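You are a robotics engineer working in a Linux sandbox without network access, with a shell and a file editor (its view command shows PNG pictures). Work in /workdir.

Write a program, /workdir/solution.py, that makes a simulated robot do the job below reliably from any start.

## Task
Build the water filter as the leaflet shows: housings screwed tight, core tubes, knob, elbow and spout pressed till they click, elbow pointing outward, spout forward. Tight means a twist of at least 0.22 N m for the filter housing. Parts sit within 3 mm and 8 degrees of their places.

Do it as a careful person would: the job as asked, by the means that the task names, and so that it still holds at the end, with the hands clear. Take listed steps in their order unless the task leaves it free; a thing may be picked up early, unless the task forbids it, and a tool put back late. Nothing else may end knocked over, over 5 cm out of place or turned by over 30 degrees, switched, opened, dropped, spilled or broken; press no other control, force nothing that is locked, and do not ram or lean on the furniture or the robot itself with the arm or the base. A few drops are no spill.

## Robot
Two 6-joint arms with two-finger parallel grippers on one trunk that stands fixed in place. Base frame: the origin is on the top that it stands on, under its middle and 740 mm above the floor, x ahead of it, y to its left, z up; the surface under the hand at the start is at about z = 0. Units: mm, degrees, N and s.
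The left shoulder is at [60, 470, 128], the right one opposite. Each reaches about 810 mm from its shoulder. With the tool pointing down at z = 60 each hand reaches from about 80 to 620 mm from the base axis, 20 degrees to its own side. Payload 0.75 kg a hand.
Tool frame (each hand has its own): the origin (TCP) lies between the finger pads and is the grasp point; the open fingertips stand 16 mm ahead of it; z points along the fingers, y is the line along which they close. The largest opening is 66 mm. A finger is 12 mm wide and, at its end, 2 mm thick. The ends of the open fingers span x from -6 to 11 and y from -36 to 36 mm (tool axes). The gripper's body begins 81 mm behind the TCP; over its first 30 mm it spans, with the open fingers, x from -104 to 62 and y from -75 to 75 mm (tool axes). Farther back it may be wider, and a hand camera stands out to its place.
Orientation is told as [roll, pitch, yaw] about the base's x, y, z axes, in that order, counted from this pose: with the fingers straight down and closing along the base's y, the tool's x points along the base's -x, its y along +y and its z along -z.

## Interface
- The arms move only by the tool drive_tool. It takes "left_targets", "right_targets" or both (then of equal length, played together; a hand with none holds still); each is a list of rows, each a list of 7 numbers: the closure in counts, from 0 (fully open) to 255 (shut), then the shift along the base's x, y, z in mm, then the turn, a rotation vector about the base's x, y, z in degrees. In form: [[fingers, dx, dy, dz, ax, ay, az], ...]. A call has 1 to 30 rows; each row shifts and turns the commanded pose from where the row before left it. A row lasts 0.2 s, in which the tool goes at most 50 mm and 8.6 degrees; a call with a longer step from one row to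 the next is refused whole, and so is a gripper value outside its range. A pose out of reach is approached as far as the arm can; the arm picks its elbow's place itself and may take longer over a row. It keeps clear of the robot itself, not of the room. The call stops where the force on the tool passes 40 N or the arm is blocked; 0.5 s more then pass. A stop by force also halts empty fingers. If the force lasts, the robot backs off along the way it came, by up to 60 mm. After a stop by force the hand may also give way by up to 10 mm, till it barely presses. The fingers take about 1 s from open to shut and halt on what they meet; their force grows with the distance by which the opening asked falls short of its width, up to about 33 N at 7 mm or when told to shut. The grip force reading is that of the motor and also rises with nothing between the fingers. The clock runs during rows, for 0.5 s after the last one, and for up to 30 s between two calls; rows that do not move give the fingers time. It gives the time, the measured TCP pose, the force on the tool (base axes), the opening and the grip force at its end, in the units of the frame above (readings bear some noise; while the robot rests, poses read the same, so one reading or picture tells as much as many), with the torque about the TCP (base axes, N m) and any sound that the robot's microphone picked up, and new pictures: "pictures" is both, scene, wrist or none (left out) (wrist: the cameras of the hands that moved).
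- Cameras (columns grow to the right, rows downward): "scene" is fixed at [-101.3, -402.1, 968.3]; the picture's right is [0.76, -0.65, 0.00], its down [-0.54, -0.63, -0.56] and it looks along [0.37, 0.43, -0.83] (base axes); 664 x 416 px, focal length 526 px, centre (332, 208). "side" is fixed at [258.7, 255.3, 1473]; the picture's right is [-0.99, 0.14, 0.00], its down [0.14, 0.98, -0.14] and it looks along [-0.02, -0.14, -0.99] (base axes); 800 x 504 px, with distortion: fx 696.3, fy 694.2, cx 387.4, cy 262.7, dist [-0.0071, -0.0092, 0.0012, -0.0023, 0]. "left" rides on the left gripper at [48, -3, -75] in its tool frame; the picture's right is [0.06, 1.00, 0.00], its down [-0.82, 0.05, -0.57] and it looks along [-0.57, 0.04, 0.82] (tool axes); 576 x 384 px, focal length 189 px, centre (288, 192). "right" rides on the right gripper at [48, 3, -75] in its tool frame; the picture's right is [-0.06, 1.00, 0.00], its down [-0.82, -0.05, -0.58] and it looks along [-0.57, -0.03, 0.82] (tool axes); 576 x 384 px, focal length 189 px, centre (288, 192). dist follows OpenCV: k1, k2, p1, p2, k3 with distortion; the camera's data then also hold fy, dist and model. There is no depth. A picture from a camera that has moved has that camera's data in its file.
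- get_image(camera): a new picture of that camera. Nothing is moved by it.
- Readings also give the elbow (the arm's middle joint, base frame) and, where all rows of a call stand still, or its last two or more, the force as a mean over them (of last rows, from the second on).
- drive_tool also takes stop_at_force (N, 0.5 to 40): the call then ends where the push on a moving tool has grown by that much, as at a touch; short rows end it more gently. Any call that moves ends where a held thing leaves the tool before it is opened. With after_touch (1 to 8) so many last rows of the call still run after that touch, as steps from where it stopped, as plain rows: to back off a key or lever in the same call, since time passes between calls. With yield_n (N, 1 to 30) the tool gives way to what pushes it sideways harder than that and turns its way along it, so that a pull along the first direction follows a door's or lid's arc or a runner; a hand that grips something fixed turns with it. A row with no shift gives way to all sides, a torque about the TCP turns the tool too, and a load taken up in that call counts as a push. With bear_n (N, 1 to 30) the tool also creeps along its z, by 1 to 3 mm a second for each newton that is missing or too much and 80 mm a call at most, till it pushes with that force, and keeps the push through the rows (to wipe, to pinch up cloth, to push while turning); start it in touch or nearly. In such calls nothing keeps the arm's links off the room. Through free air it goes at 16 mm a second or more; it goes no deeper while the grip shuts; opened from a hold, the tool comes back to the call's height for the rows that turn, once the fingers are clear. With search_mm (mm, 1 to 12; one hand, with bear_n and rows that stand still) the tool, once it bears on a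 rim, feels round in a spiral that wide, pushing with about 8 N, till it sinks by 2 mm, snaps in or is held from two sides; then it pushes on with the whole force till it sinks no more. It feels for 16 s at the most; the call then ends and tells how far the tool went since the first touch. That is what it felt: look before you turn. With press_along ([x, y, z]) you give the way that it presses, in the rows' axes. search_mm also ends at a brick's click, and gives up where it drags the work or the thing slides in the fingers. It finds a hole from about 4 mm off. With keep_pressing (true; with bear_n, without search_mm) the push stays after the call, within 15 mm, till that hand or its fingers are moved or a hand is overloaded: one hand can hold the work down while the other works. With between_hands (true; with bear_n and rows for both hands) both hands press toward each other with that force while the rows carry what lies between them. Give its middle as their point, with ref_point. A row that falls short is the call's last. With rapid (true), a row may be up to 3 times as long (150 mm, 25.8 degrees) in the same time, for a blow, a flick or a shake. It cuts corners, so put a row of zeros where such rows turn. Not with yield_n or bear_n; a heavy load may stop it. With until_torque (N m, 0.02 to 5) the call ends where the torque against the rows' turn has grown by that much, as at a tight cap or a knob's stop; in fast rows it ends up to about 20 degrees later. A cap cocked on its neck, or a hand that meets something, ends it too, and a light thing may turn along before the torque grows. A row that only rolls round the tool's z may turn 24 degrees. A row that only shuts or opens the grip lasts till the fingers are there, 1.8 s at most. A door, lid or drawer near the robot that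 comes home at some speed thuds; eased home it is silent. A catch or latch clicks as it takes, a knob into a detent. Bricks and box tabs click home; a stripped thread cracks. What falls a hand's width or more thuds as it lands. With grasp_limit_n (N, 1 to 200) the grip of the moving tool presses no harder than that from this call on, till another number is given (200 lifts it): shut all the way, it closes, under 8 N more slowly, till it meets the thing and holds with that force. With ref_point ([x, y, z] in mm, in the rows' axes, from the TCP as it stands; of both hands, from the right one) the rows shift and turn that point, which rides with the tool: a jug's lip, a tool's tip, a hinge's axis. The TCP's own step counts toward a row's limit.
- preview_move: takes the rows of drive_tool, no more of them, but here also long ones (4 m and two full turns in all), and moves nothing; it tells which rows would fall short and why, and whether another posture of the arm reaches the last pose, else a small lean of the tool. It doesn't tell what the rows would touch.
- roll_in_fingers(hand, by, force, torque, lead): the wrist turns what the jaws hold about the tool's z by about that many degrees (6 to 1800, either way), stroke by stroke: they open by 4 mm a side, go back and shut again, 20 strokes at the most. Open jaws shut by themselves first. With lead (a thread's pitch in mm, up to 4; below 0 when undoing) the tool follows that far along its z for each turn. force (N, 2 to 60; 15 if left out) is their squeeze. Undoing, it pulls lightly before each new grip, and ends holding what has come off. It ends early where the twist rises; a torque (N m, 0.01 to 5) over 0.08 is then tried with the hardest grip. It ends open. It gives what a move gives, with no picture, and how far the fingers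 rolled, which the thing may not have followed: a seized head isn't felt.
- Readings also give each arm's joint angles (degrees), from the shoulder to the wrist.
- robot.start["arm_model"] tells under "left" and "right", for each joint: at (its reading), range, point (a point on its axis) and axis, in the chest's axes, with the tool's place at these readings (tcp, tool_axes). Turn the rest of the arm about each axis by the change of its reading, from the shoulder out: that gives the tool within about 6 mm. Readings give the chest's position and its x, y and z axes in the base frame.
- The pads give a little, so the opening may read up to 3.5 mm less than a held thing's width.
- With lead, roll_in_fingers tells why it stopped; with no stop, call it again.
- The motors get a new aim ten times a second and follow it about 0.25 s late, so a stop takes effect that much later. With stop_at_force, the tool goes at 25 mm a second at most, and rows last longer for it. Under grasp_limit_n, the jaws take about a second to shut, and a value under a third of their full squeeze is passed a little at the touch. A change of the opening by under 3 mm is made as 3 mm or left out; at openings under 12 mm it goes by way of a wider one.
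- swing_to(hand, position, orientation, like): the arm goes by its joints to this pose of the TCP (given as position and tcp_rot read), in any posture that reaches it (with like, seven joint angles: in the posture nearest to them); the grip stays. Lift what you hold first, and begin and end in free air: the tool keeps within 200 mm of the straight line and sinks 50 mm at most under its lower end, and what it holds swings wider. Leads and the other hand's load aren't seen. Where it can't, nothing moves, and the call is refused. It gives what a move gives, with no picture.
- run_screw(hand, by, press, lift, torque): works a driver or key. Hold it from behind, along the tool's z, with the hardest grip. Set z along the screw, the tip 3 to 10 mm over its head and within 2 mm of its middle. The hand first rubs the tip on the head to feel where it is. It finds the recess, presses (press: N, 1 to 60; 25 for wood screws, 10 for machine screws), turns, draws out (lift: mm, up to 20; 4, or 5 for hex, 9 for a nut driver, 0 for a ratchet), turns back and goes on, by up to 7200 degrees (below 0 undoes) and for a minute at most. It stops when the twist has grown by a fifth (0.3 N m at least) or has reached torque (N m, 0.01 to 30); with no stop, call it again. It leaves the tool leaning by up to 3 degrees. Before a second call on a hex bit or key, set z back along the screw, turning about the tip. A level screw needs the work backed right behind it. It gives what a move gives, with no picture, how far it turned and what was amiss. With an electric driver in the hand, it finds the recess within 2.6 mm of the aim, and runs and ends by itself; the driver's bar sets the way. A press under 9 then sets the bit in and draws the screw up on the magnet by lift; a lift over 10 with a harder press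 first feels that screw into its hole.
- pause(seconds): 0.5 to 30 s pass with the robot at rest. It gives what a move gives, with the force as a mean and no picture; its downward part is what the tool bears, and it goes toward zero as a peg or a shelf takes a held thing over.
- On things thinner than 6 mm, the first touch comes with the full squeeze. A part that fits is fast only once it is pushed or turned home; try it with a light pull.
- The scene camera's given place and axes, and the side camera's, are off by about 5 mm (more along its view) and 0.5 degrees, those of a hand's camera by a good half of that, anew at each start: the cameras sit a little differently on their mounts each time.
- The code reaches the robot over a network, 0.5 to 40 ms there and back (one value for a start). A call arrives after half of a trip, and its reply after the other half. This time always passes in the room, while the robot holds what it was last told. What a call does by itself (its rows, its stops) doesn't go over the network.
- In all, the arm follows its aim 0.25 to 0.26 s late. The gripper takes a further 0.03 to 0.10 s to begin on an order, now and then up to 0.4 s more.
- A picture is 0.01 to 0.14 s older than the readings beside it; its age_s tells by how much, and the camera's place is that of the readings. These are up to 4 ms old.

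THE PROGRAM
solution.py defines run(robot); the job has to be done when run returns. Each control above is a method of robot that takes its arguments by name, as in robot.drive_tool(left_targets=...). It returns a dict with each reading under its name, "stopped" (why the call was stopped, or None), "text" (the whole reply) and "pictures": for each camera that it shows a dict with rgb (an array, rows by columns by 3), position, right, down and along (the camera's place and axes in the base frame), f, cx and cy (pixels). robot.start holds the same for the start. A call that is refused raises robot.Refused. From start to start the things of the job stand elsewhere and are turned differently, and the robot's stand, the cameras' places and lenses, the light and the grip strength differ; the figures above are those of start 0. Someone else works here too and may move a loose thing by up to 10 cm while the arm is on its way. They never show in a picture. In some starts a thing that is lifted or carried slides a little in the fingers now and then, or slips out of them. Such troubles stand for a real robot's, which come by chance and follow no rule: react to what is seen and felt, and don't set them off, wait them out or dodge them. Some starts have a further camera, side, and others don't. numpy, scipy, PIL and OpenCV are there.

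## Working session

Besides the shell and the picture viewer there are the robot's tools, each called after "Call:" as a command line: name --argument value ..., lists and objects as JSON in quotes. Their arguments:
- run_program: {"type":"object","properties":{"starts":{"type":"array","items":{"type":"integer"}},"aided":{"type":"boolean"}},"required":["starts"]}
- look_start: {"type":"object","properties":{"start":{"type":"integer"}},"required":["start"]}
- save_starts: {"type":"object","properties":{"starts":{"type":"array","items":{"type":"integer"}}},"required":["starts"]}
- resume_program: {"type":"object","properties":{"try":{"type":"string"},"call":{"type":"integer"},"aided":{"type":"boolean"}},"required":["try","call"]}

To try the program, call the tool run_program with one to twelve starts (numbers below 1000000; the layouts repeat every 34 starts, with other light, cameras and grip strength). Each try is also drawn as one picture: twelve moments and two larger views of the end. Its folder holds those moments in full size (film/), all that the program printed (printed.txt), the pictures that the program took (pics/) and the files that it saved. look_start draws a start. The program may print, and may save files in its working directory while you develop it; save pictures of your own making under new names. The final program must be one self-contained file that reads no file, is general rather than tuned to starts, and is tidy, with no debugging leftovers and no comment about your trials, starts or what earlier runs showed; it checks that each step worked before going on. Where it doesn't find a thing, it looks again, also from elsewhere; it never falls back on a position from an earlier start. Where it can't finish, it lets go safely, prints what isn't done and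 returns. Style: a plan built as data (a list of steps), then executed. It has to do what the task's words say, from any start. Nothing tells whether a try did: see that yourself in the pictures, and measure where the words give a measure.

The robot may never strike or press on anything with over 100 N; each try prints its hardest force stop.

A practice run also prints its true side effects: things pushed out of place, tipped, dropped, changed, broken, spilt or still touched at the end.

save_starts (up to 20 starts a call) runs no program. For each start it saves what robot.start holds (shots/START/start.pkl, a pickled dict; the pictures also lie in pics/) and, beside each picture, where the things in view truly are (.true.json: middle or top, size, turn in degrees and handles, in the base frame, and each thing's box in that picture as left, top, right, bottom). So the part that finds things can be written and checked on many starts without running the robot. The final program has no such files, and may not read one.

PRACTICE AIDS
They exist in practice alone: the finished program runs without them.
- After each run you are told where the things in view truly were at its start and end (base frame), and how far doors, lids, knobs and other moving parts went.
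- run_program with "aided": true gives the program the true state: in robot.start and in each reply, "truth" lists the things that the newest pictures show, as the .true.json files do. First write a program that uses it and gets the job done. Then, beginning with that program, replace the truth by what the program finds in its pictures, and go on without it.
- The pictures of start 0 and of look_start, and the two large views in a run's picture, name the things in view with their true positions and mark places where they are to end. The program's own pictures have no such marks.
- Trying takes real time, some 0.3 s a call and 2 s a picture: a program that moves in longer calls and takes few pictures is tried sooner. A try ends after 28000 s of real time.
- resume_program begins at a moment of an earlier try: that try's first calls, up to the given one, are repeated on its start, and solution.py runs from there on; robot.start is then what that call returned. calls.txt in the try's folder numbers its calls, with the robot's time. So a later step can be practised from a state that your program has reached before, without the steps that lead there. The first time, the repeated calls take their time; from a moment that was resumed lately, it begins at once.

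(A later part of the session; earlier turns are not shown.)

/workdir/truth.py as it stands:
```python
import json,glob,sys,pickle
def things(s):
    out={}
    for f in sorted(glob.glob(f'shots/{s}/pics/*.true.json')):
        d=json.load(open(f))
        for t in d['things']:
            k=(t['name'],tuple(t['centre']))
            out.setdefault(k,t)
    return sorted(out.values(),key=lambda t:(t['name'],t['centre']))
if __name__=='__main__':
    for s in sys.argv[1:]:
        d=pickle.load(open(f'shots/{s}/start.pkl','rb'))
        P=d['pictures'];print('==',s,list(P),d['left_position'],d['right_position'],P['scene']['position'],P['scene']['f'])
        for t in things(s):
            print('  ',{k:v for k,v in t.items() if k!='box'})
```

View /workdir/runs/003_start0/film.png

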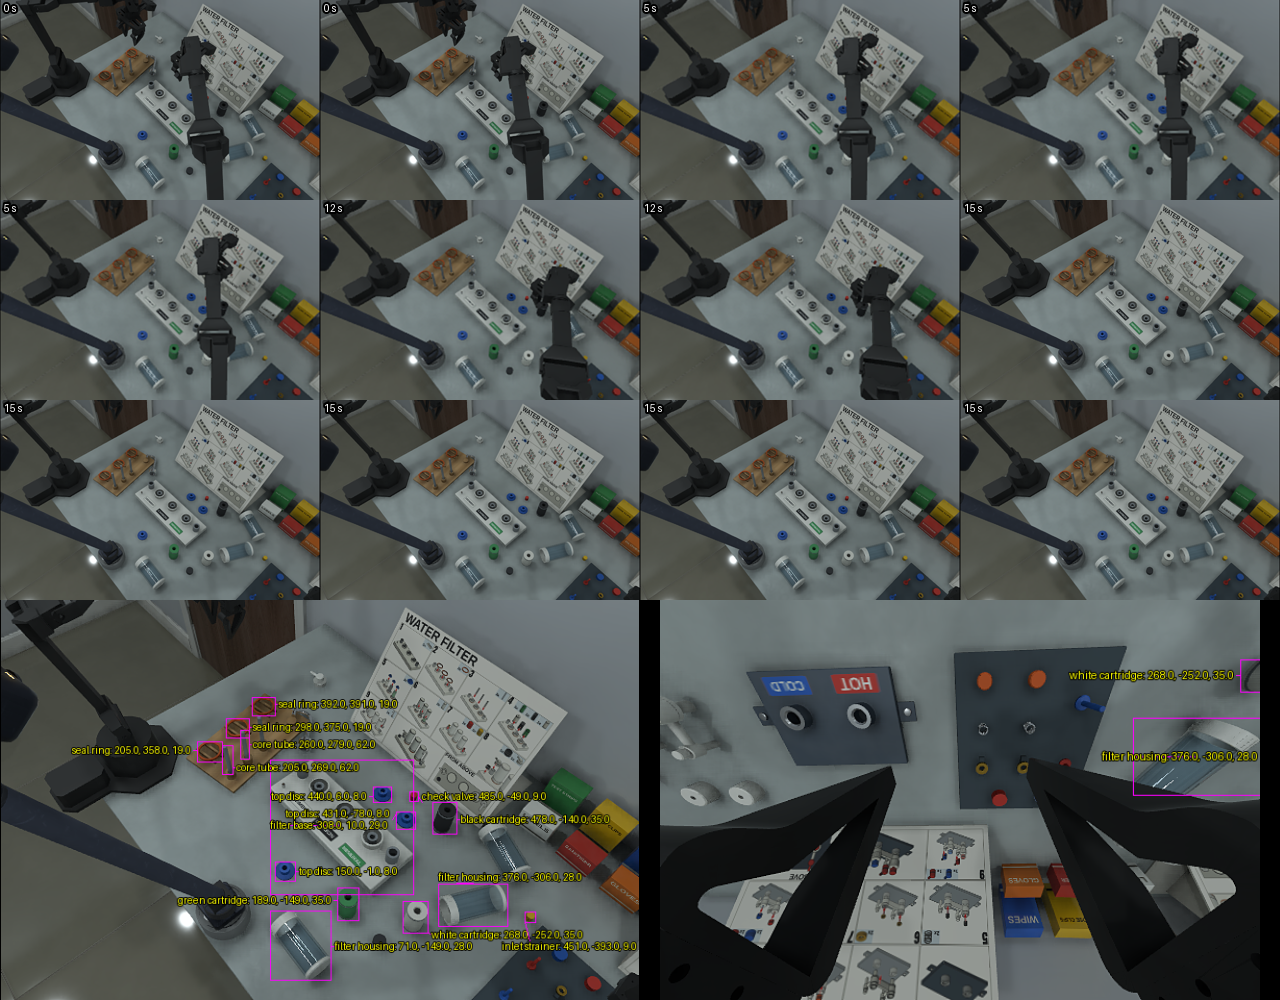

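```bash
cd /workdir; python3 -c "
import cv2,numpy as np
ims=[cv2.resize(cv2.imread(f'runs/003_start0/pics/{n}_right.png')[::-1,::-1],None,fx=2.2,fy=2.2,interpolation=cv2.INTER_CUBIC) for n in ('005','009')]
cv2.imwrite('v/a.png',np.vstack(ims))
"
```

```text
(no output)
```

View /workdir/v/a.png

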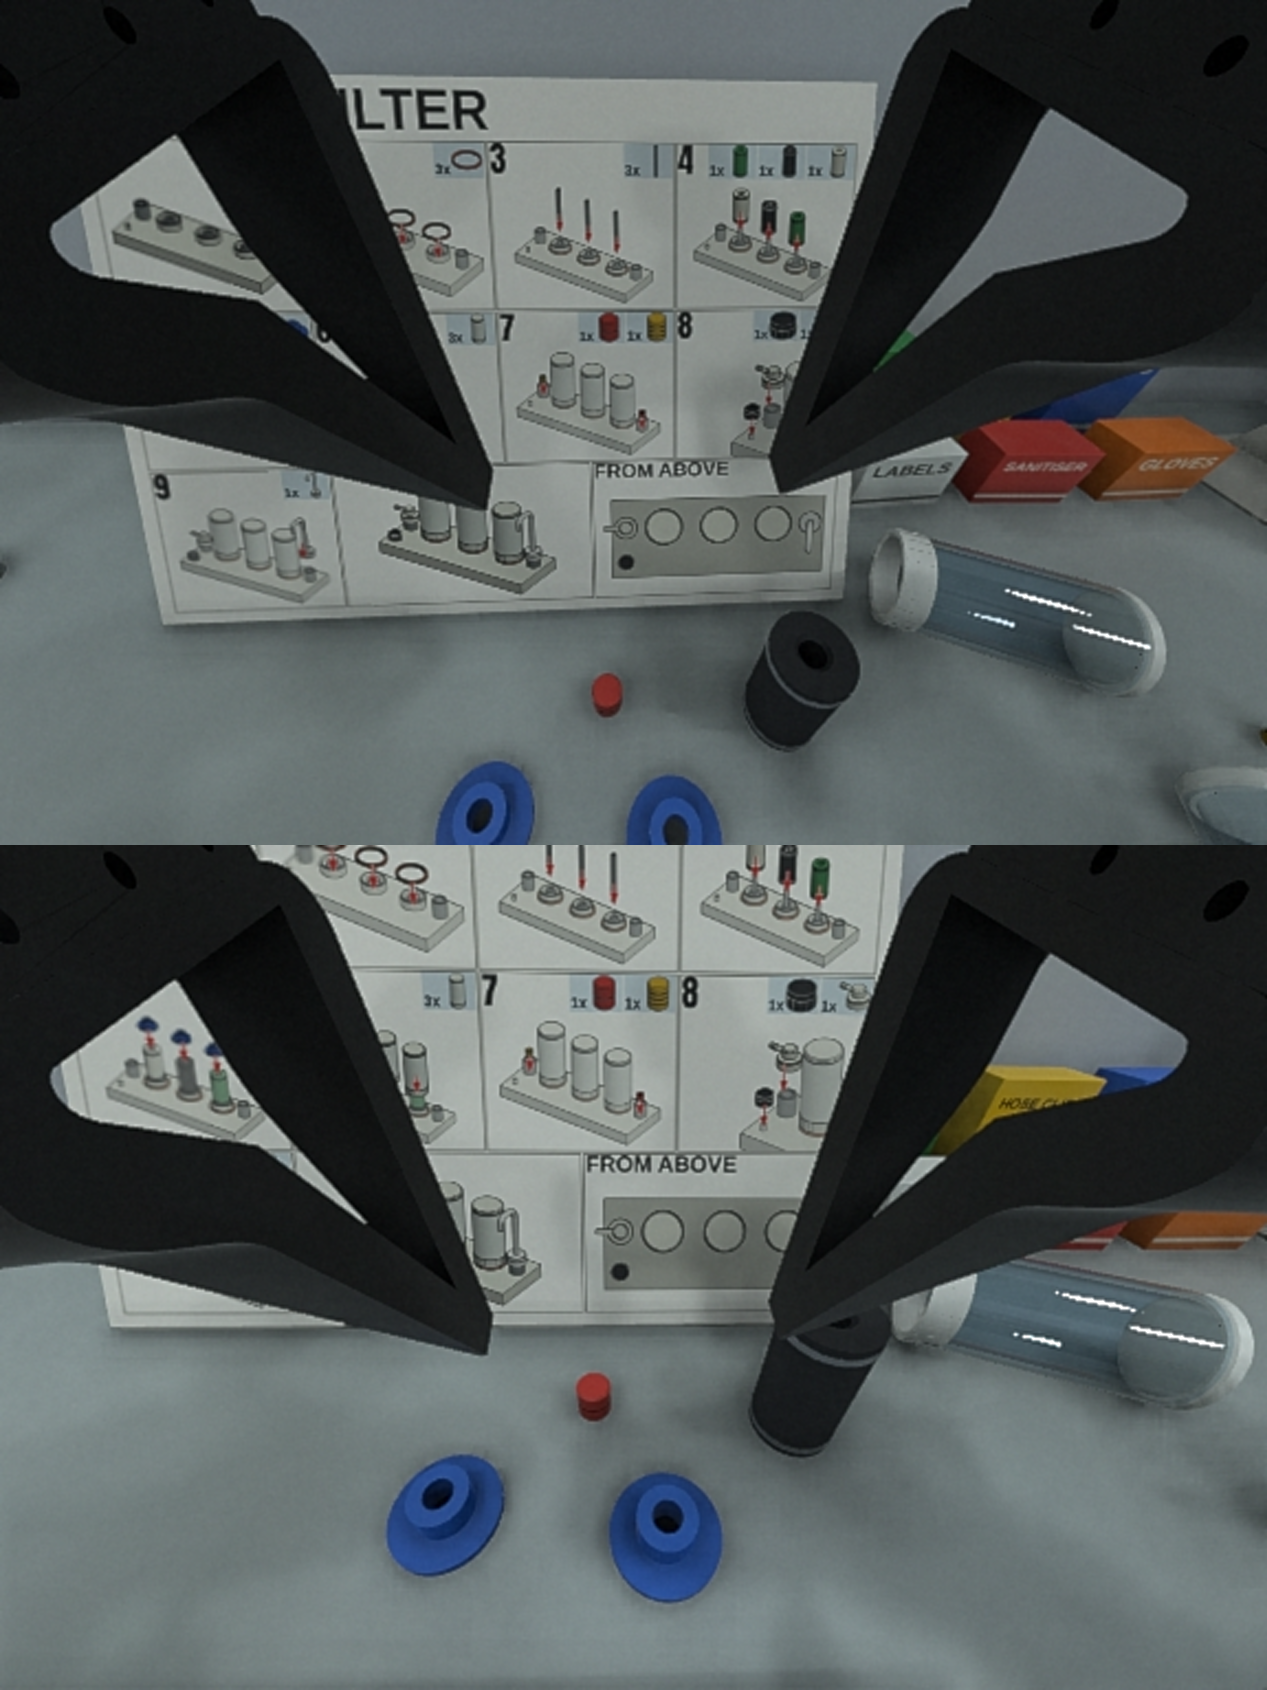

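```bash
cd /workdir; mkdir -p src; cat > src/kin.py <<'E'
import numpy as np
from scipy.spatial.transform import Rotation

HANDS = ("left", "right")
EX, EY, EZ = np.eye(3)
TOOL_DOWN = np.diag([-1.0, 1.0, -1.0])


def unit(v):
    v = np.asarray(v, float)
    return v / max(np.linalg.norm(v), 1e-12)


def rot(vector):
    """Rotation matrix of a rotation vector in radians."""
    x, y, z = vector
    angle = np.sqrt(x * x + y * y + z * z)
    if angle < 1e-12:
        return np.eye(3)
    k = np.array([[0, -z, y], [z, 0, -x], [-y, x, 0]]) / angle
    return np.eye(3) + np.sin(angle) * k + (1 - np.cos(angle)) * (k @ k)


def turn(axis, degrees):
    return rot(unit(axis) * np.radians(degrees))


def rotvec(matrix):
    return Rotation.from_matrix(matrix).as_rotvec()


def pose(R=np.eye(3), p=(0, 0, 0)):
    T = np.eye(4)
    T[:3, :3], T[:3, 3] = R, p
    return T


def inv(T):
    return pose(T[:3, :3].T, -T[:3, :3].T @ T[:3, 3])


def apply(T, points):
    return np.asarray(points, float) @ T[:3, :3].T + T[:3, 3]


def wrap(degrees):
    return (degrees + 180.0) % 360.0 - 180.0


class Kinematics:
    """Closed-form model of one arm. Joint angles are in degrees, with the right arm's signs."""

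    def __init__(self, start, hand):
        model = start["arm_model"][hand]
        points = np.array(model["point"], float)
        self.sign = np.array([1, 1, 1, 1, 1, 1.0]) if hand == "right" else np.array([-1, 1, 1, -1, 1, -1.0])
        self.shoulder = points[1] + np.round(start["chest position"])
        self.upper = np.linalg.norm(points[3] - points[1])
        self.fore = np.linalg.norm(points[5] - points[3])
        self.hand = np.linalg.norm(np.array(model["tcp"]) - points[5])
        up, at = points[3] - points[1], model["at"]
        heading = np.radians(at[0] * self.sign[0])
        self.crank = np.degrees(np.arctan2(up[0] * np.cos(heading) + up[1] * np.sin(heading), up[2])) - at[1]
        self.limits = np.sort(np.delete(np.array(model["range"], float), 2, 0) * self.sign[:, None], axis=1)

    def joints(self, seven):
        return np.delete(np.array(seven, float), 2) * self.sign

    def seven(self, q):
        return [float(a) for a in np.insert(q * self.sign, 2, 0.0)]

    def chain(self, q):
        """Tool pose, and a point on each joint's axis with that axis."""
        yaw = turn(EZ, q[0])
        elbow = self.shoulder + yaw @ turn(EY, q[1] + self.crank) @ EZ * self.upper
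        fore = yaw @ turn(EY, q[1] + q[2]) @ turn(EZ, q[3])
        wrist = elbow + fore[:, 2] * self.fore
        R = fore @ turn(EY, q[4]) @ turn(EZ, q[5])
        points = np.array([self.shoulder, self.shoulder, elbow, wrist, wrist, wrist])
        axes = np.array([EZ, yaw[:, 1], yaw[:, 1], fore[:, 2], fore[:, 1], R[:, 2]])
        return pose(R, wrist + R[:, 2] * self.hand), points, axes

    def forward(self, q):
        return self.chain(q)[0]

    def jacobian(self, q):
        """Tool motion (mm and radians) for each radian of each joint."""
        T, points, axes = self.chain(q)
        return np.vstack([np.cross(axes, T[:3, 3] - points).T, axes.T])

    def inverse(self, T, like=None):
        """Elbow-up joint angles for a tool pose, or None beyond the arm's length."""
        d = T[:3, 3] - T[:3, 2] * self.hand - self.shoulder
        r = np.linalg.norm(d)
        c = (r * r - self.upper ** 2 - self.fore ** 2) / (2 * self.upper * self.fore)
        if abs(c) >= 1:
            return None
        bend = np.arccos(c)
        lean = np.arctan2(np.hypot(d[0], d[1]), d[2]) - np.arctan2(self.fore * np.sin(bend), self.upper + self.fore * c)
        q = np.array([np.degrees(np.arctan2(d[1], d[0])), np.degrees(lean) - self.crank,
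                      np.degrees(bend) + self.crank, 0, 0, 0])
        W = (turn(EZ, q[0]) @ turn(EY, q[1] + q[2])).T @ T[:3, :3]
        q[3:] = np.degrees([np.arctan2(W[1, 2], W[0, 2]), np.arccos(np.clip(W[2, 2], -1, 1)),
                            np.arctan2(W[2, 1], -W[2, 0])])
        if like is not None:
            other = np.array([*q[:3], q[3] + 180, -q[4], q[5] + 180])
            options = [like + wrap(a - like) for a in (q, other)]
            q = min(options, key=lambda a: np.abs(a - like).sum())
        return q
E
cat > src/dev.py <<'E'
import pickle, time
class Rec:
    """records all calls"""
    def __init__(s,robot):
        s.robot=robot; s.start=robot.start; s.Refused=robot.Refused; s.log=[('start',{},s.strip(robot.start),time.time())]
    def strip(s,r):
        r=dict(r)
        if r.get('pictures'): r['pictures']={c:{k:v for k,v in p.items() if k!='rgb'} for c,p in r['pictures'].items()}
        return r
    def __getattr__(s,n):
        f=getattr(s.robot,n)
        def g(**k):
            r=f(**k); s.log.append((n,k,s.strip(r),time.time())); return r
        return g
    def save(s): pickle.dump(s.log,open('log.pkl','wb'))
def readT(r,h): return pose(Rotation.from_euler('xyz',r[h+'_tcp_rot'],degrees=True).as_matrix()@TOOL_DOWN,r[h+'_position'])
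def tool(p,az=0,tilt=0,spin=0): return pose(turn(EZ,az)@turn(EY,-tilt)@TOOL_DOWN@turn(EZ,spin),p)
class A:
    def __init__(s,robot):
        s.r=robot; s.last=robot.start
        s.K={h:Kinematics(robot.start,h) for h in HANDS}
        s.T={h:readT(s.last,h) for h in HANDS}
        s.g={'left':0,'right':0}; s.cmds=[]
    def az(s,h,p):
        d=np.array(p)-s.K[h].shoulder; return np.degrees(np.arctan2(d[1],d[0]))
    def go(s,h,T,pic=None,hold=0,step=35,**k):
        q=s.K[h].inverse(T)
        if q is None or np.any(q<s.K[h].limits[:,0]+2) or np.any(q>s.K[h].limits[:,1]-2) or q[2]<18:
            print('unreachable',h,T[:3,3],q); return None
        d=T[:3,3]-s.T[h][:3,3]; w=np.degrees(rotvec(T[:3,:3]@s.T[h][:3,:3].T))
        n=int(max(1,np.ceil(np.linalg.norm(d)/step),np.ceil(np.linalg.norm(w)/8)))
        rows=[[s.g[h],*(d/n),*(w/n)]]*n+[[s.g[h],0,0,0,0,0,0]]*hold
        rows=[[float(x) for x in r] for r in rows]
        a={h+'_targets':rows}
        if pic:a['pictures']=pic
        s.last=s.r.drive_tool(**a,**k); s.T[h]=T.copy()
        s.r.log[-1][1]['cmd']=(h,T.copy())
        if s.last['stopped'] or 'reach' in s.last['text']: print('!!',s.last['text'])
        return s.last
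E
cat > e1.py <<'E'
def run(robot):
    robot=Rec(robot); a=A(robot); rng=np.random.default_rng(0)
    try:
        h='left';K=a.K[h]
        a.go('right',tool([300,-400,220]))
        T=tool([300,60,220],a.az(h,[300,60,0]),20)
        a.go(h,T,hold=2)
        q0=K.inverse(T)
        for j in range(6):
            amp=[2,2,2,4,4,4][j]
            for v in [.25,.5,.75,1,.75,.5,.25,0,-.25,-.5,-.75,-1,0,1,0]:
                q=q0.copy();q[j]+=v*amp
                a.go(h,K.forward(q))
        for i in range(40):
            q=q0+rng.normal(size=6)*[8,6,6,15,10,25]
            T=K.forward(q)
            if T[2,3]<170: continue
            a.go(h,T)
            a.go(h,T,hold=1)
    finally: robot.save()
E
cat src/kin.py src/dev.py e1.py > solution.py; python3 -c "
exec(open('src/kin.py').read());exec(open('src/dev.py').read())
import pickle
for s in (0,7):
  d=pickle.load(open(f'shots/{s}/start.pkl','rb'))
  for h in HANDS:
    K=Kinematics(d,h);q=K.joints(d[h+'_joint angles']);print(K.upper,K.fore,K.hand,K.crank,K.shoulder);print(np.round(K.forward(q)-readT(d,h),3)[:3]);print(K.inverse(readT(d,h)),q)
"
```

```text
305.9253176839079 300.00814988929886 199.81000975927108 11.22653761178384 [ 60. 470. 128.]
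[[ 0.    -0.    -0.001 -0.05 ]
 [-0.    -0.     0.001 -0.143]
 [ 0.001  0.001  0.    -0.008]]
[-3.77711496e+01 -4.67518232e+00  9.20817754e+01 -6.99795905e-03
  9.30933566e+01 -3.76704495e+01] [-37.8  -4.6  92.   -0.   93.2 -37.7]
305.876854305781 299.98631635459645 199.72253252950705 11.225427209916162 [  60. -470.  128.]
[[ 0.    -0.002 -0.    -0.127]
 [-0.002  0.     0.002  0.378]
 [ 0.     0.002 -0.     0.142]]
[5.59921986e+01 4.32297411e+01 2.45631272e+01 2.33025055e-02
 1.13067088e+02 5.58981135e+01] [5.600e+01 4.330e+01 2.440e+01 1.000e-01 1.131e+02 5.580e+01]
305.92892965523873 300.00539995140093 199.81113582580923 11.226717697236811 [ 60. 470. 128.]
[[ 0.     0.002 -0.     0.007]
 [ 0.002 -0.    -0.001  0.067]
 [ 0.    -0.001  0.     0.246]]
[-4.54217740e+00 -3.70809747e+00  8.57565358e+01 -4.80488513e-02
  9.85496744e+01 -4.54907266e+00] [-4.5 -3.7 85.7 -0.1 98.6 -4.4]
305.8613247862502 299.936293235747 199.7114418354642 11.230123434483366 [  60. -470.  128.]
[[ 0.    -0.    -0.     0.064]
 [-0.    -0.     0.     0.139]
 [ 0.     0.    -0.     0.209]]
[ 7.78493136e-02 -3.80859708e+00  9.90498093e+01 -1.02662249e-01
  8.53584029e+01 -2.13831158e-01] [ 0.1 -3.8 99.  -0.1 85.4 -0.2]
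```

Call:
run_program --starts '[0,1]'

```text
start 0: the program ran to its end; ended at 152 s after 150 calls; force stops 0; side effects: none; picture: runs/004_start0/film.png
truly, at the start (base frame, mm): filter base middle [308.0, 10.0, 29.0], turned -90.0 degrees; seal ring middle [205.0, 358.0, 19.0], turned -80.0 degrees; white cartridge middle [268.0, -252.0, 35.0], turned 70.0 degrees; top disc middle [431.0, -78.0, 8.0], turned -8.0 degrees; seal ring middle [298.0, 375.0, 19.0], turned -80.0 degrees; black cartridge middle [478.0, -140.0, 35.0], turned 0.0 degrees; top disc middle [150.0, -1.0, 8.0], turned 37.0 degrees; seal ring middle [392.0, 391.0, 19.0], turned -80.0 degrees; green cartridge middle [189.0, -149.0, 35.0], turned 152.0 degrees; top disc middle [440.0, 6.0, 8.0], turned 3.0 degrees; inlet strainer middle [451.0, -393.0, 9.0], turned -61.0 degrees; check valve middle [485.0, -49.0, 9.0], turned 33.0 degrees; core tube middle [205.0, 269.0, 62.0], turned -80.0 degrees; filter housing middle [71.0, -149.0, 28.0], turned -92.0 degrees; core tube middle [260.0, 279.0, 62.0], turned -80.0 degrees; filter housing middle [376.0, -306.0, 28.0], turned -26.0 degrees
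truly, at the end (base frame, mm): filter base middle [308.0, 10.0, 29.0], turned -90.0 degrees; seal ring middle [205.0, 358.0, 19.0], turned -80.0 degrees; white cartridge middle [268.0, -252.0, 35.0], turned 70.0 degrees; top disc middle [431.0, -78.0, 8.0], turned -8.0 degrees; seal ring middle [298.0, 375.0, 19.0], turned -80.0 degrees; black cartridge middle [478.0, -140.0, 35.0], turned 0.0 degrees; top disc middle [150.0, -1.0, 8.0], turned 37.0 degrees; seal ring middle [392.0, 391.0, 19.0], turned -80.0 degrees; green cartridge middle [189.0, -149.0, 35.0], turned 152.0 degrees; top disc middle [440.0, 6.0, 8.0], turned 3.0 degrees; inlet strainer middle [451.0, -393.0, 9.0], turned -61.0 degrees; check valve middle [485.0, -49.0, 9.0], turned 33.0 degrees; core tube middle [205.0, 269.0, 62.0], turned -80.0 degrees; filter housing middle [71.0, -149.0, 28.0], turned -92.0 degrees; core tube middle [260.0, 279.0, 62.0], turned -80.0 degrees; filter housing middle [376.0, -306.0, 28.0], turned -26.0 degrees

start 1: the program ran to its end; ended at 148 s after 150 calls; force stops 0; side effects: none; picture: runs/004_start1/film.png
truly, at the start (base frame, mm): filter base middle [322.0, 69.0, 29.0], turned -85.0 degrees; seal ring middle [234.0, 398.0, 19.0], turned -82.0 degrees; white cartridge middle [178.0, 39.0, 35.0], turned 36.0 degrees; top disc middle [112.0, 156.0, 8.0], turned -80.0 degrees; seal ring middle [328.0, 411.0, 19.0], turned -82.0 degrees; black cartridge middle [292.0, -140.0, 35.0], turned 172.0 degrees; top disc middle [475.0, 92.0, 8.0], turned -173.0 degrees; seal ring middle [422.0, 423.0, 19.0], turned -82.0 degrees; green cartridge middle [102.0, 23.0, 35.0], turned -105.0 degrees; top disc middle [472.0, -21.0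, 8.0], turned -135.0 degrees; inlet strainer middle [217.0, -66.0, 9.0], turned -86.0 degrees; check valve middle [426.0, -84.0, 9.0], turned -67.0 degrees; core tube middle [231.0, 310.0, 62.0], turned -82.0 degrees; filter housing middle [141.0, -204.0, 28.0], turned -177.0 degrees; core tube middle [286.0, 317.0, 62.0], turned -82.0 degrees; filter housing middle [357.0, -229.0, 28.0], turned 88.0 degrees
truly, at the end (base frame, mm): filter base middle [322.0, 69.0, 29.0], turned -85.0 degrees; seal ring middle [234.0, 398.0, 19.0], turned -82.0 degrees; white cartridge middle [178.0, 39.0, 35.0], turned 36.0 degrees; top disc middle [112.0, 156.0, 8.0], turned -80.0 degrees; seal ring middle [328.0, 411.0, 19.0], turned -82.0 degrees; black cartridge middle [292.0, -140.0, 35.0], turned 172.0 degrees; top disc middle [475.0, 92.0, 8.0], turned -173.0 degrees; seal ring middle [422.0, 423.0, 19.0], turned -82.0 degrees; green cartridge middle [102.0, 23.0, 35.0], turned -105.0 degrees; top disc middle [472.0, -21.0, 8.0], turned -135.0 degrees; inlet strainer middle [217.0, -66.0, 9.0], turned -86.0 degrees; check valve middle [426.0, -84.0, 9.0], turned -67.0 degrees; core tube middle [231.0, 310.0, 62.0], turned -82.0 degrees; filter housing middle [141.0, -204.0, 28.0], turned -177.0 degrees; core tube middle [286.0, 317.0, 62.0], turned -82.0 degrees; filter housing middle [357.0, -229.0, 28.0], turned 88.0 degrees
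```

```bash
ls /workdir/runs/*
```

```text
/workdir/runs/003_start0:
calls.txt
film
film.png
pics
printed.txt
solution.py

/workdir/runs/004_start0:
calls.txt
film
film.png
log.pkl
pics
printed.txt
solution.py

/workdir/runs/004_start1:
calls.txt
film
film.png
log.pkl
pics
printed.txt
solution.py
```

```bash
cd /workdir; cat > an1.py <<'E'
exec(open('src/kin.py').read());exec(open('src/dev.py').read())
np.set_printoptions(precision=2,suppress=True,linewidth=200)
import sys
for s in (0,1):
    L=pickle.load(open(f'runs/004_start{s}/log.pkl','rb'))
    print('time',L[0][3]%1000,L[-1][3]%1000)
    K=Kinematics(L[0][2],'left')
    rows=[]
    for n,k,r,t in L[2:]:
        qc=K.inverse(k['cmd'][1]); T=readT(r,'left'); q=(K.inverse(T)+K.joints(r['left_joint angles']))/2
        tau=K.jacobian(q).T@np.r_[np.array(r['left_contact_force'])/1000,r['left_wrist_torque']]
        rows.append((qc,q,tau))
    q0=rows[0][0]
    if s==0:
      for j in range(6):
        R=rows[1+15*j:16+15*j]
        print(j,'cmd',np.array([a[0][j]-q0[j] for a in R]));print('  err',np.array([a[1][j]-a[0][j] for a in R]));print('  tau',np.array([a[2][j] for a in R]))
    for i in range(91,len(rows)-1,2):
        if i<115: print(rows[i][0]-rows[i-1][1],rows[i][1]-rows[i][0],rows[i+1][1]-rows[i+1][0])
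    E=np.array([a[1]-a[0] for a in rows[92::2]]);Tq=np.array([a[2] for a in rows[92::2]]);D=np.array([rows[i][0]-rows[i-2][1] for i in range(92,len(rows),2)])
    for j in range(6):
        m=abs(D[:,j])>2
        X=np.c_[np.sign(D[m,j]),np.ones(m.sum())];c=np.linalg.lstsq(X,E[m,j],rcond=None)[0]
        print(j,c,np.std(X@c-E[m,j]).round(2),np.polyfit(E[:,j],Tq[:,j],1))
E
python3 an1.py
```

```text
time 985.7792274951935 61.205225706100464
0 cmd [ 0.5  1.   1.5  2.   1.5  1.   0.5  0.  -0.5 -1.  -1.5 -2.   0.   2.   0. ]
  err [-0.15 -0.03 -0.01  0.04  0.43  0.36  0.25  0.23  0.43  0.44  0.33  0.36  0.02  0.03  0.28]
  tau [-0.08 -0.63 -0.09 -0.38  0.49  0.16 -0.12  0.52  0.23  0.22  0.36  0.04 -0.04  0.2   0.24]
1 cmd [ 0.5  1.   1.5  2.   1.5  1.   0.5  0.  -0.5 -1.  -1.5 -2.   0.   2.   0. ]
  err [-0.52 -0.45 -0.24 -0.42  0.19  0.69  1.18  1.66  1.97  1.97  1.78  1.86 -0.15 -0.64  1.41]
  tau [-0.83 -0.19  0.18 -1.24  1.19  0.17  0.72  0.46  1.77  2.17  1.89  1.27 -1.34 -1.45  0.72]
2 cmd [ 0.5  1.   1.5  2.   1.5  1.   0.5 -0.  -0.5 -1.  -1.5 -2.  -0.   2.  -0. ]
  err [-0.11  0.04 -0.07 -0.34  0.18  0.3   0.14  0.41  0.18  0.39  0.64  0.6  -0.06  0.21  1.12]
  tau [-1.74 -4.15 -4.18 -4.08 -0.43  3.11  3.01  2.64  2.35  3.18  0.37  2.33 -4.15 -4.29  2.07]
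3 cmd [ 1.  2.  3.  4.  3.  2.  1.  0. -1. -2. -3. -4.  0.  4.  0.]
  err [-0.8  -0.83 -0.99 -0.82 -0.41 -0.37 -0.42 -0.47 -0.52 -0.29 -0.27 -0.59 -0.78 -1.3  -0.4 ]
  tau [-0.08 -0.14 -0.13  0.05  0.04  0.01  0.04  0.08 -0.08 -0.01  0.14 -0.07 -0.04 -0.01  0.2 ]
4 cmd [ 1.  2.  3.  4.  3.  2.  1.  0. -1. -2. -3. -4.  0.  4.  0.]
  err [-0.43 -0.24 -0.23 -0.31  0.4   0.34  0.37  0.09  0.48  0.33  0.09  0.6  -0.4  -0.29  0.43]
  tau [-3.14 -1.94 -0.06 -1.86 -0.46  0.36  0.03 -1.32 -0.42 -0.47 -0.71  0.58  0.44 -1.22 -0.16]
5 cmd [ 1.  2.  3.  4.  3.  2.  1.  0. -1. -2. -3. -4.  0.  4.  0.]
  err [ 0.49  0.36  0.26  0.22  0.65  0.66  0.9   0.85  0.98  0.89  0.94  0.5  -0.12 -0.11  0.54]
  tau [-0.04 -0.01 -0.05  0.02  0.09  0.06  0.07  0.06  0.01  0.07  0.03  0.06 -0.01 -0.05  0.04]
[ 0.78 -1.48  3.54  2.04 -5.42  8.5 ] [ 0.12  1.45 -0.69 -1.15  0.91  0.41] [ 0.14  1.46 -0.51 -1.08  0.57  0.47]
[  9.28   5.02  -7.55 -19.48  -1.45  -8.47] [-0.15 -0.5   0.85  0.08  0.18  0.33] [-0.09 -0.37  0.69 -0.11  0.15  0.29]
[-28.94  -6.63  -3.94   8.11   0.64  -9.23] [ 0.25  1.28  0.83 -0.4  -0.37  0.21] [ 0.24  1.29  0.78 -0.42 -0.31  0.31]
[21.65  6.28  5.93 31.9  -0.9  16.38] [ 0.06  0.33 -1.23 -1.62  0.62  1.01] [ 0.08  0.4  -1.19 -1.5   0.59  1.06]
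[  3.86  -6.09  -2.5  -32.83   1.48  -4.34] [-0.09  1.64  0.53 -0.23 -0.01  0.79] [-0.06  1.6   0.57 -0.47 -0.05  0.75]
[-15.25  -3.42   2.93  22.41   6.78   2.63] [ 0.35  2.04 -0.65 -1.19  0.16  0.27] [ 0.32  1.94 -0.56 -1.04  0.25  0.28]
[  2.52  -1.46   6.21  15.33 -14.98  28.68] [ 0.39  1.34 -1.4  -2.29  1.18  1.75] [ 0.39  1.34 -1.35 -1.82  1.06  1.79]
[ -5.47   1.81  -0.78 -10.14  -0.32 -56.18] [ 0.37 -0.27  0.   -0.58  0.04  0.95] [ 0.26 -0.24  0.09 -0.58 -0.1   0.67]
[  6.55  -9.15   7.77 -17.3   15.23   9.41] [-0.16  1.91 -0.95  0.07 -0.1   0.11] [-0.05  1.79 -0.83 -0.11  0.15  0.19]
[ 11.57   1.52   1.33 -12.26 -10.05  29.65] [ 0.22 -0.21 -0.41 -0.42  0.77  0.38] [ 0.43 -0.02 -0.43 -0.81  0.73  0.69]
[-18.68   7.51  -7.02  40.03  -1.66  18.16] [ 0.41 -0.22  0.26 -1.56  0.91  1.07] [ 0.38 -0.11  0.11 -1.33  0.94  1.14]
[ 11.13  -7.19 -11.65 -39.12  11.64 -18.62] [ 0.15  1.79  0.39 -0.29  0.32  0.64] [ 0.18  1.7  -0.02 -0.6   0.66  0.62]
0 [-0.11  0.14] 0.24 [ 1.66 -0.08]
1 [-0.84  0.73] 0.5 [ 0.6  -0.07]
2 [-0.41 -0.22] 0.47 [3.02 0.46]
3 [-0.27 -0.61] 0.48 [0.04 0.03]
4 [-0.2   0.24] 0.39 [-1.48  0.22]
5 [-0.06  0.45] 0.55 [-0.01 -0.  ]
time 986.1758253574371 57.711215019226074
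[ 1.05 -1.28  3.31  1.71 -5.24  8.76] [-0.34  1.36 -0.17 -0.28  0.17 -0.19] [-0.26  1.29 -0.06 -0.32  0.04 -0.05]
[  9.69   5.19  -8.01 -20.23  -0.92  -7.95] [-0.37 -0.5   1.04  0.51 -0.18  0.12] [-0.28 -0.4   0.92  0.28 -0.18  0.07]
[-28.75  -6.6   -4.17   7.72   0.97  -9.01] [ 0.25  1.21  0.19 -0.05 -0.07  0.2 ] [ 0.14  1.21  0.06  0.1  -0.05  0.06]
[21.75  6.36  6.65 31.38 -1.16 16.64] [-0.24 -0.27 -0.15 -0.93 -0.1   0.3 ] [-0.12 -0.1  -0.13 -0.87 -0.17  0.37]
[  4.06  -5.59  -3.56 -33.45   2.24  -3.66] [-0.36  1.5   0.68  0.51 -0.32  0.11] [-0.26  1.47  0.6   0.2  -0.27  0.09]
[-15.05  -3.29   2.91  21.74   6.99   3.29] [ 0.33  1.65 -0.23 -0.65 -0.43  0.23] [ 0.27  1.61 -0.14 -0.62 -0.35  0.4 ]
[  2.58  -1.13   5.8   14.91 -14.39  28.56] [ 0.01  1.05 -0.88 -1.56  0.86  0.89] [ 0.06  1.08 -0.88 -1.4   0.69  0.94]
[ -5.14   2.07  -1.24 -10.56   0.06 -55.33] [ 0.06 -0.28  0.1   0.15  0.14  0.62] [ 0.03 -0.21  0.12  0.2   0.12  0.28]
[  6.79  -9.18   7.74 -18.08  15.01   9.8 ] [-0.37  1.27  0.17  0.32 -0.83 -0.17] [-0.33  1.22  0.14  0.14 -0.46 -0.14]
[ 11.85   2.09   0.36 -12.5   -9.44  29.98] [-0.39 -0.3   0.46  0.34  0.2  -0.38] [-0.26 -0.23  0.39 -0.02  0.12 -0.14]
[-17.99   7.72  -7.84  39.25  -1.05  18.99] [ 0.48 -0.01  0.12 -1.4   0.51  0.84] [ 0.36  0.11 -0.16 -1.19  0.54  1.24]
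[ 11.15  -7.41 -11.37 -39.25  12.04 -18.72] [-0.24  1.8   0.52  0.07 -0.31  0.32] [-0.12  1.8   0.45 -0.3  -0.3   0.37]
0 [-0.1  -0.14] 0.23 [0.4  0.15]
1 [-0.78  0.61] 0.41 [0.55 0.2 ]
2 [-0.26 -0.02] 0.35 [ 5.63 -0.05]
3 [-0.17 -0.08] 0.6 [0.08 0.04]
4 [-0.15 -0.11] 0.27 [0.88 0.22]
5 [0.15 0.06] 0.47 [-0.03 -0.01]
```

```bash
cd /workdir; cat > e2.py <<'E'
def run(robot):
    robot=Rec(robot); a=A(robot); rng=np.random.default_rng(0)
    try:
        h='left';K=a.K[h]
        a.go(h,tool([300,250,230],-40,0))
        for p,az,tilt,spin in [([250,112,170],-30,0,0),([210,230,90],-30,0,0),([210,190,90],-60,0,0),([200,110,80],-60,0,0),([190,20,90],-70,20,0),([190,30,90],-70,45,0),([190,215,90],-70,45,0),([120,230,75],-80,0,30),([150,230,200],-70,0,0),
             ([300,200,120],-50,0,0),([330,170,50],-50,0,0),([330,170,200],-50,0,0),([340,400,170],-10,0,0),([410,440,60],0,0,0),([430,370,60],0,0,0),([400,440,200],0,0,0),([280,560,150],20,0,0),([280,550,60],20,0,0),([280,560,200],20,0,0)]:
            a.go(h,tool(p,az,tilt,spin),hold=2,pic='wrist')
        h='right'
        a.go(h,tool([396,-470,200],0,0))
        for p,az,tilt,spin in [([300,-200,190],40,0,0),([330,-110,90],50,0,0),([350,-100,100],60,35,0),([350,-100,150],60,0,0),([275,-30,50],60,0,0),([300,-100,200],40,0,0),([490,-90,90],30,0,0),([400,-200,200],40,0,0)]:
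            a.go(h,tool(p,az,tilt,spin),hold=2,pic='wrist')
        T=a.T[h].copy()
        for d in [(0,0,0)]*3+[(1,0,0)]*8+[(-1,0,0)]*12+[(0,0,0)]*3+[(0,0,-1)]*12+[(0,0,1)]*16+[(0,0,0)]*3:
            T[:3,3]+=d; a.go(h,T,hold=1)
    finally: robot.save()
E
cat src/kin.py src/dev.py e2.py > solution.py; python3 truth.py 24
```

```text
== 24 ['scene', 'right', 'left', 'side'] [341.3, 476.4, 313.4] [396.0, -470.2, 204.6] [-334.4 -475.   832.1] 497.4
   {'name': 'black cartridge', 'centre': [409.0, -154.0, 35.0], 'size': [37.0, 37.0, 70.0], 'yaw': -53.0, 'tilt': 0, 'foot_top_z': [0.0, 70.0]}
   {'name': 'check valve', 'centre': [256.0, -86.0, 9.0], 'size': [16.0, 16.0, 18.0], 'yaw': 65.0, 'tilt': 0, 'foot_top_z': [0.0, 18.0]}
   {'name': 'core tube', 'centre': [211.0, 360.0, 62.0], 'size': [10.0, 10.0, 108.0], 'yaw': -90.0, 'tilt': 0, 'foot_top_z': [8.0, 116.0]}
   {'name': 'core tube', 'centre': [266.0, 359.0, 62.0], 'size': [10.0, 10.0, 108.0], 'yaw': -90.0, 'tilt': 0, 'foot_top_z': [8.0, 116.0]}
   {'name': 'filter base', 'centre': [172.0, 112.0, 29.0], 'size': [330.0, 125.0, 58.0], 'yaw': -90.0, 'tilt': 0, 'foot_top_z': [0.0, 58.0]}
   {'name': 'filter housing', 'centre': [102.0, -218.0, 28.0], 'size': [57.0, 57.0, 116.0], 'yaw': -20.0, 'tilt': 90, 'foot_top_z': [0.0, 57.0]}
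   {'name': 'filter housing', 'centre': [296.0, -161.0, 28.0], 'size': [57.0, 57.0, 116.0], 'yaw': -178.0, 'tilt': 90, 'foot_top_z': [0.0, 57.0]}
   {'name': 'green cartridge', 'centre': [425.0, 40.0, 35.0], 'size': [37.0, 37.0, 70.0], 'yaw': -45.0, 'tilt': 0, 'foot_top_z': [0.0, 70.0]}
   {'name': 'inlet strainer', 'centre': [89.0, -86.0, 9.0], 'size': [16.0, 16.0, 18.0], 'yaw': 16.0, 'tilt': 0, 'foot_top_z': [0.0, 18.0]}
   {'name': 'seal ring', 'centre': [227.0, 446.0, 19.0], 'size': [58.0, 58.0, 5.0], 'yaw': -90.0, 'tilt': 0, 'foot_top_z': [16.0, 21.0]}
   {'name': 'seal ring', 'centre': [322.0, 446.0, 19.0], 'size': [58.0, 58.0, 5.0], 'yaw': -90.0, 'tilt': 0, 'foot_top_z': [16.0, 21.0]}
   {'name': 'seal ring', 'centre': [417.0, 445.0, 19.0], 'size': [58.0, 58.0, 5.0], 'yaw': -90.0, 'tilt': 0, 'foot_top_z': [16.0, 21.0]}
   {'name': 'top disc', 'centre': [306.0, -21.0, 8.0], 'size': [42.0, 42.0, 16.0], 'yaw': 38.0, 'tilt': 0, 'foot_top_z': [0.0, 16.0]}
   {'name': 'top disc', 'centre': [374.0, 264.0, 8.0], 'size': [42.0, 42.0, 16.0], 'yaw': 119.0, 'tilt': 0, 'foot_top_z': [0.0, 16.0]}
   {'name': 'top disc', 'centre': [447.0, 176.0, 8.0], 'size': [42.0, 42.0, 16.0], 'yaw': 8.0, 'tilt': 0, 'foot_top_z': [0.0, 16.0]}
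   {'name': 'white cartridge', 'centre': [396.0, -31.0, 35.0], 'size': [37.0, 37.0, 70.0], 'yaw': -23.0, 'tilt': 0, 'foot_top_z': [0.0, 70.0]}
```

```bash
cd /workdir; sed -i 's/(\[190,215,90\],-70,45,0)/([190,215,110],-70,35,0)/; s/(\[330,-110,90\],50,0,0)/([330,-110,105],50,0,0)/; s/(\[490,-90,90\],30,0,0)/([470,-190,115],30,0,0)/' e2.py; cat src/kin.py src/dev.py e2.py > solution.py
```

```text
(no output)
```

Call:
run_program --starts '[24]'

```text
start 24: the program ran to its end; ended at 105 s after 86 calls; force stops 0; side effects: none; picture: runs/005_start24/film.png
truly, at the start (base frame, mm): filter base middle [172.0, 112.0, 29.0], turned -90.0 degrees; seal ring middle [227.0, 446.0, 19.0], turned -90.0 degrees; white cartridge middle [396.0, -31.0, 35.0], turned -23.0 degrees; top disc middle [374.0, 264.0, 8.0], turned 119.0 degrees; seal ring middle [322.0, 446.0, 19.0], turned -90.0 degrees; black cartridge middle [409.0, -154.0, 35.0], turned -53.0 degrees; top disc middle [306.0, -21.0, 8.0], turned 38.0 degrees; seal ring middle [417.0, 445.0, 19.0], turned -90.0 degrees; green cartridge middle [425.0, 40.0, 35.0], turned -45.0 degrees; top disc middle [447.0, 176.0, 8.0], turned 8.0 degrees; inlet strainer middle [89.0, -86.0, 9.0], turned 16.0 degrees; check valve middle [256.0, -86.0, 9.0], turned 65.0 degrees; core tube middle [211.0, 360.0, 62.0], turned -90.0 degrees; filter housing middle [102.0, -218.0, 28.0], turned -20.0 degrees; core tube middle [266.0, 359.0, 62.0], turned -90.0 degrees; filter housing middle [296.0, -161.0, 28.0], turned -178.0 degrees
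truly, at the end (base frame, mm): filter base middle [172.0, 112.0, 29.0], turned -90.0 degrees; seal ring middle [227.0, 446.0, 19.0], turned -90.0 degrees; white cartridge middle [396.0, -31.0, 35.0], turned -23.0 degrees; top disc middle [374.0, 264.0, 8.0], turned 119.0 degrees; seal ring middle [322.0, 446.0, 19.0], turned -90.0 degrees; black cartridge middle [409.0, -154.0, 35.0], turned -53.0 degrees; top disc middle [306.0, -21.0, 8.0], turned 38.0 degrees; seal ring middle [417.0, 445.0, 19.0], turned -90.0 degrees; green cartridge middle [425.0, 40.0, 35.0], turned -45.0 degrees; top disc middle [447.0, 176.0, 8.0], turned 8.0 degrees; inlet strainer middle [89.0, -86.0, 9.0], turned 16.0 degrees; check valve middle [256.0, -86.0, 9.0], turned 65.0 degrees; core tube middle [211.0, 360.0, 62.0], turned -90.0 degrees; filter housing middle [102.0, -218.0, 28.0], turned -20.0 degrees; core tube middle [266.0, 359.0, 62.0], turned -90.0 degrees; filter housing middle [296.0, -161.0, 28.0], turned -178.0 degrees
```

```bash
cd /workdir; cat runs/005_start24/printed.txt | head -20; cat > mont.py <<'E'
import sys,cv2,numpy as np,glob
def mont(files,out='v/a.png',cols=3,scale=1.0,gain=1.3,crop=None,labels=None):
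    ims=[]
    for i,f in enumerate(files):
        im=cv2.imread(f) if isinstance(f,str) else f
        if crop: im=im[crop[1]:crop[3],crop[0]:crop[2]]
        im=np.clip(im*float(gain),0,255).astype('uint8')
        if scale!=1: im=cv2.resize(im,None,fx=scale,fy=scale,interpolation=cv2.INTER_CUBIC if scale>1 else cv2.INTER_AREA)
        lab=labels[i] if labels else (f.split('/')[-1][:-4] if isinstance(f,str) else '')
        cv2.putText(im,lab,(3,14),0,0.45,(0,255,255),1)
        ims.append(im)
    h=max(i.shape[0] for i in ims);w=max(i.shape[1] for i in ims)
    ims=[cv2.copyMakeBorder(i,0,h-i.shape[0],0,w-i.shape[1],0) for i in ims]
    while len(ims)%cols: ims.append(ims[0]*0)
    cv2.imwrite(out,np.vstack([np.hstack(ims[i:i+cols]) for i in range(0,len(ims),cols)]))
E
python3 -c "
from mont import *
F=sorted(glob.glob('runs/005_start24/pics/*_left.png'))[1:]
mont(F[:12],crop=(0,0,576,300))
F+=sorted(glob.glob('runs/005_start24/pics/*_right.png'))[1:]
mont(F[12:],'v/b.png',crop=(0,0,576,300))
"
```

```text
(no output)
```

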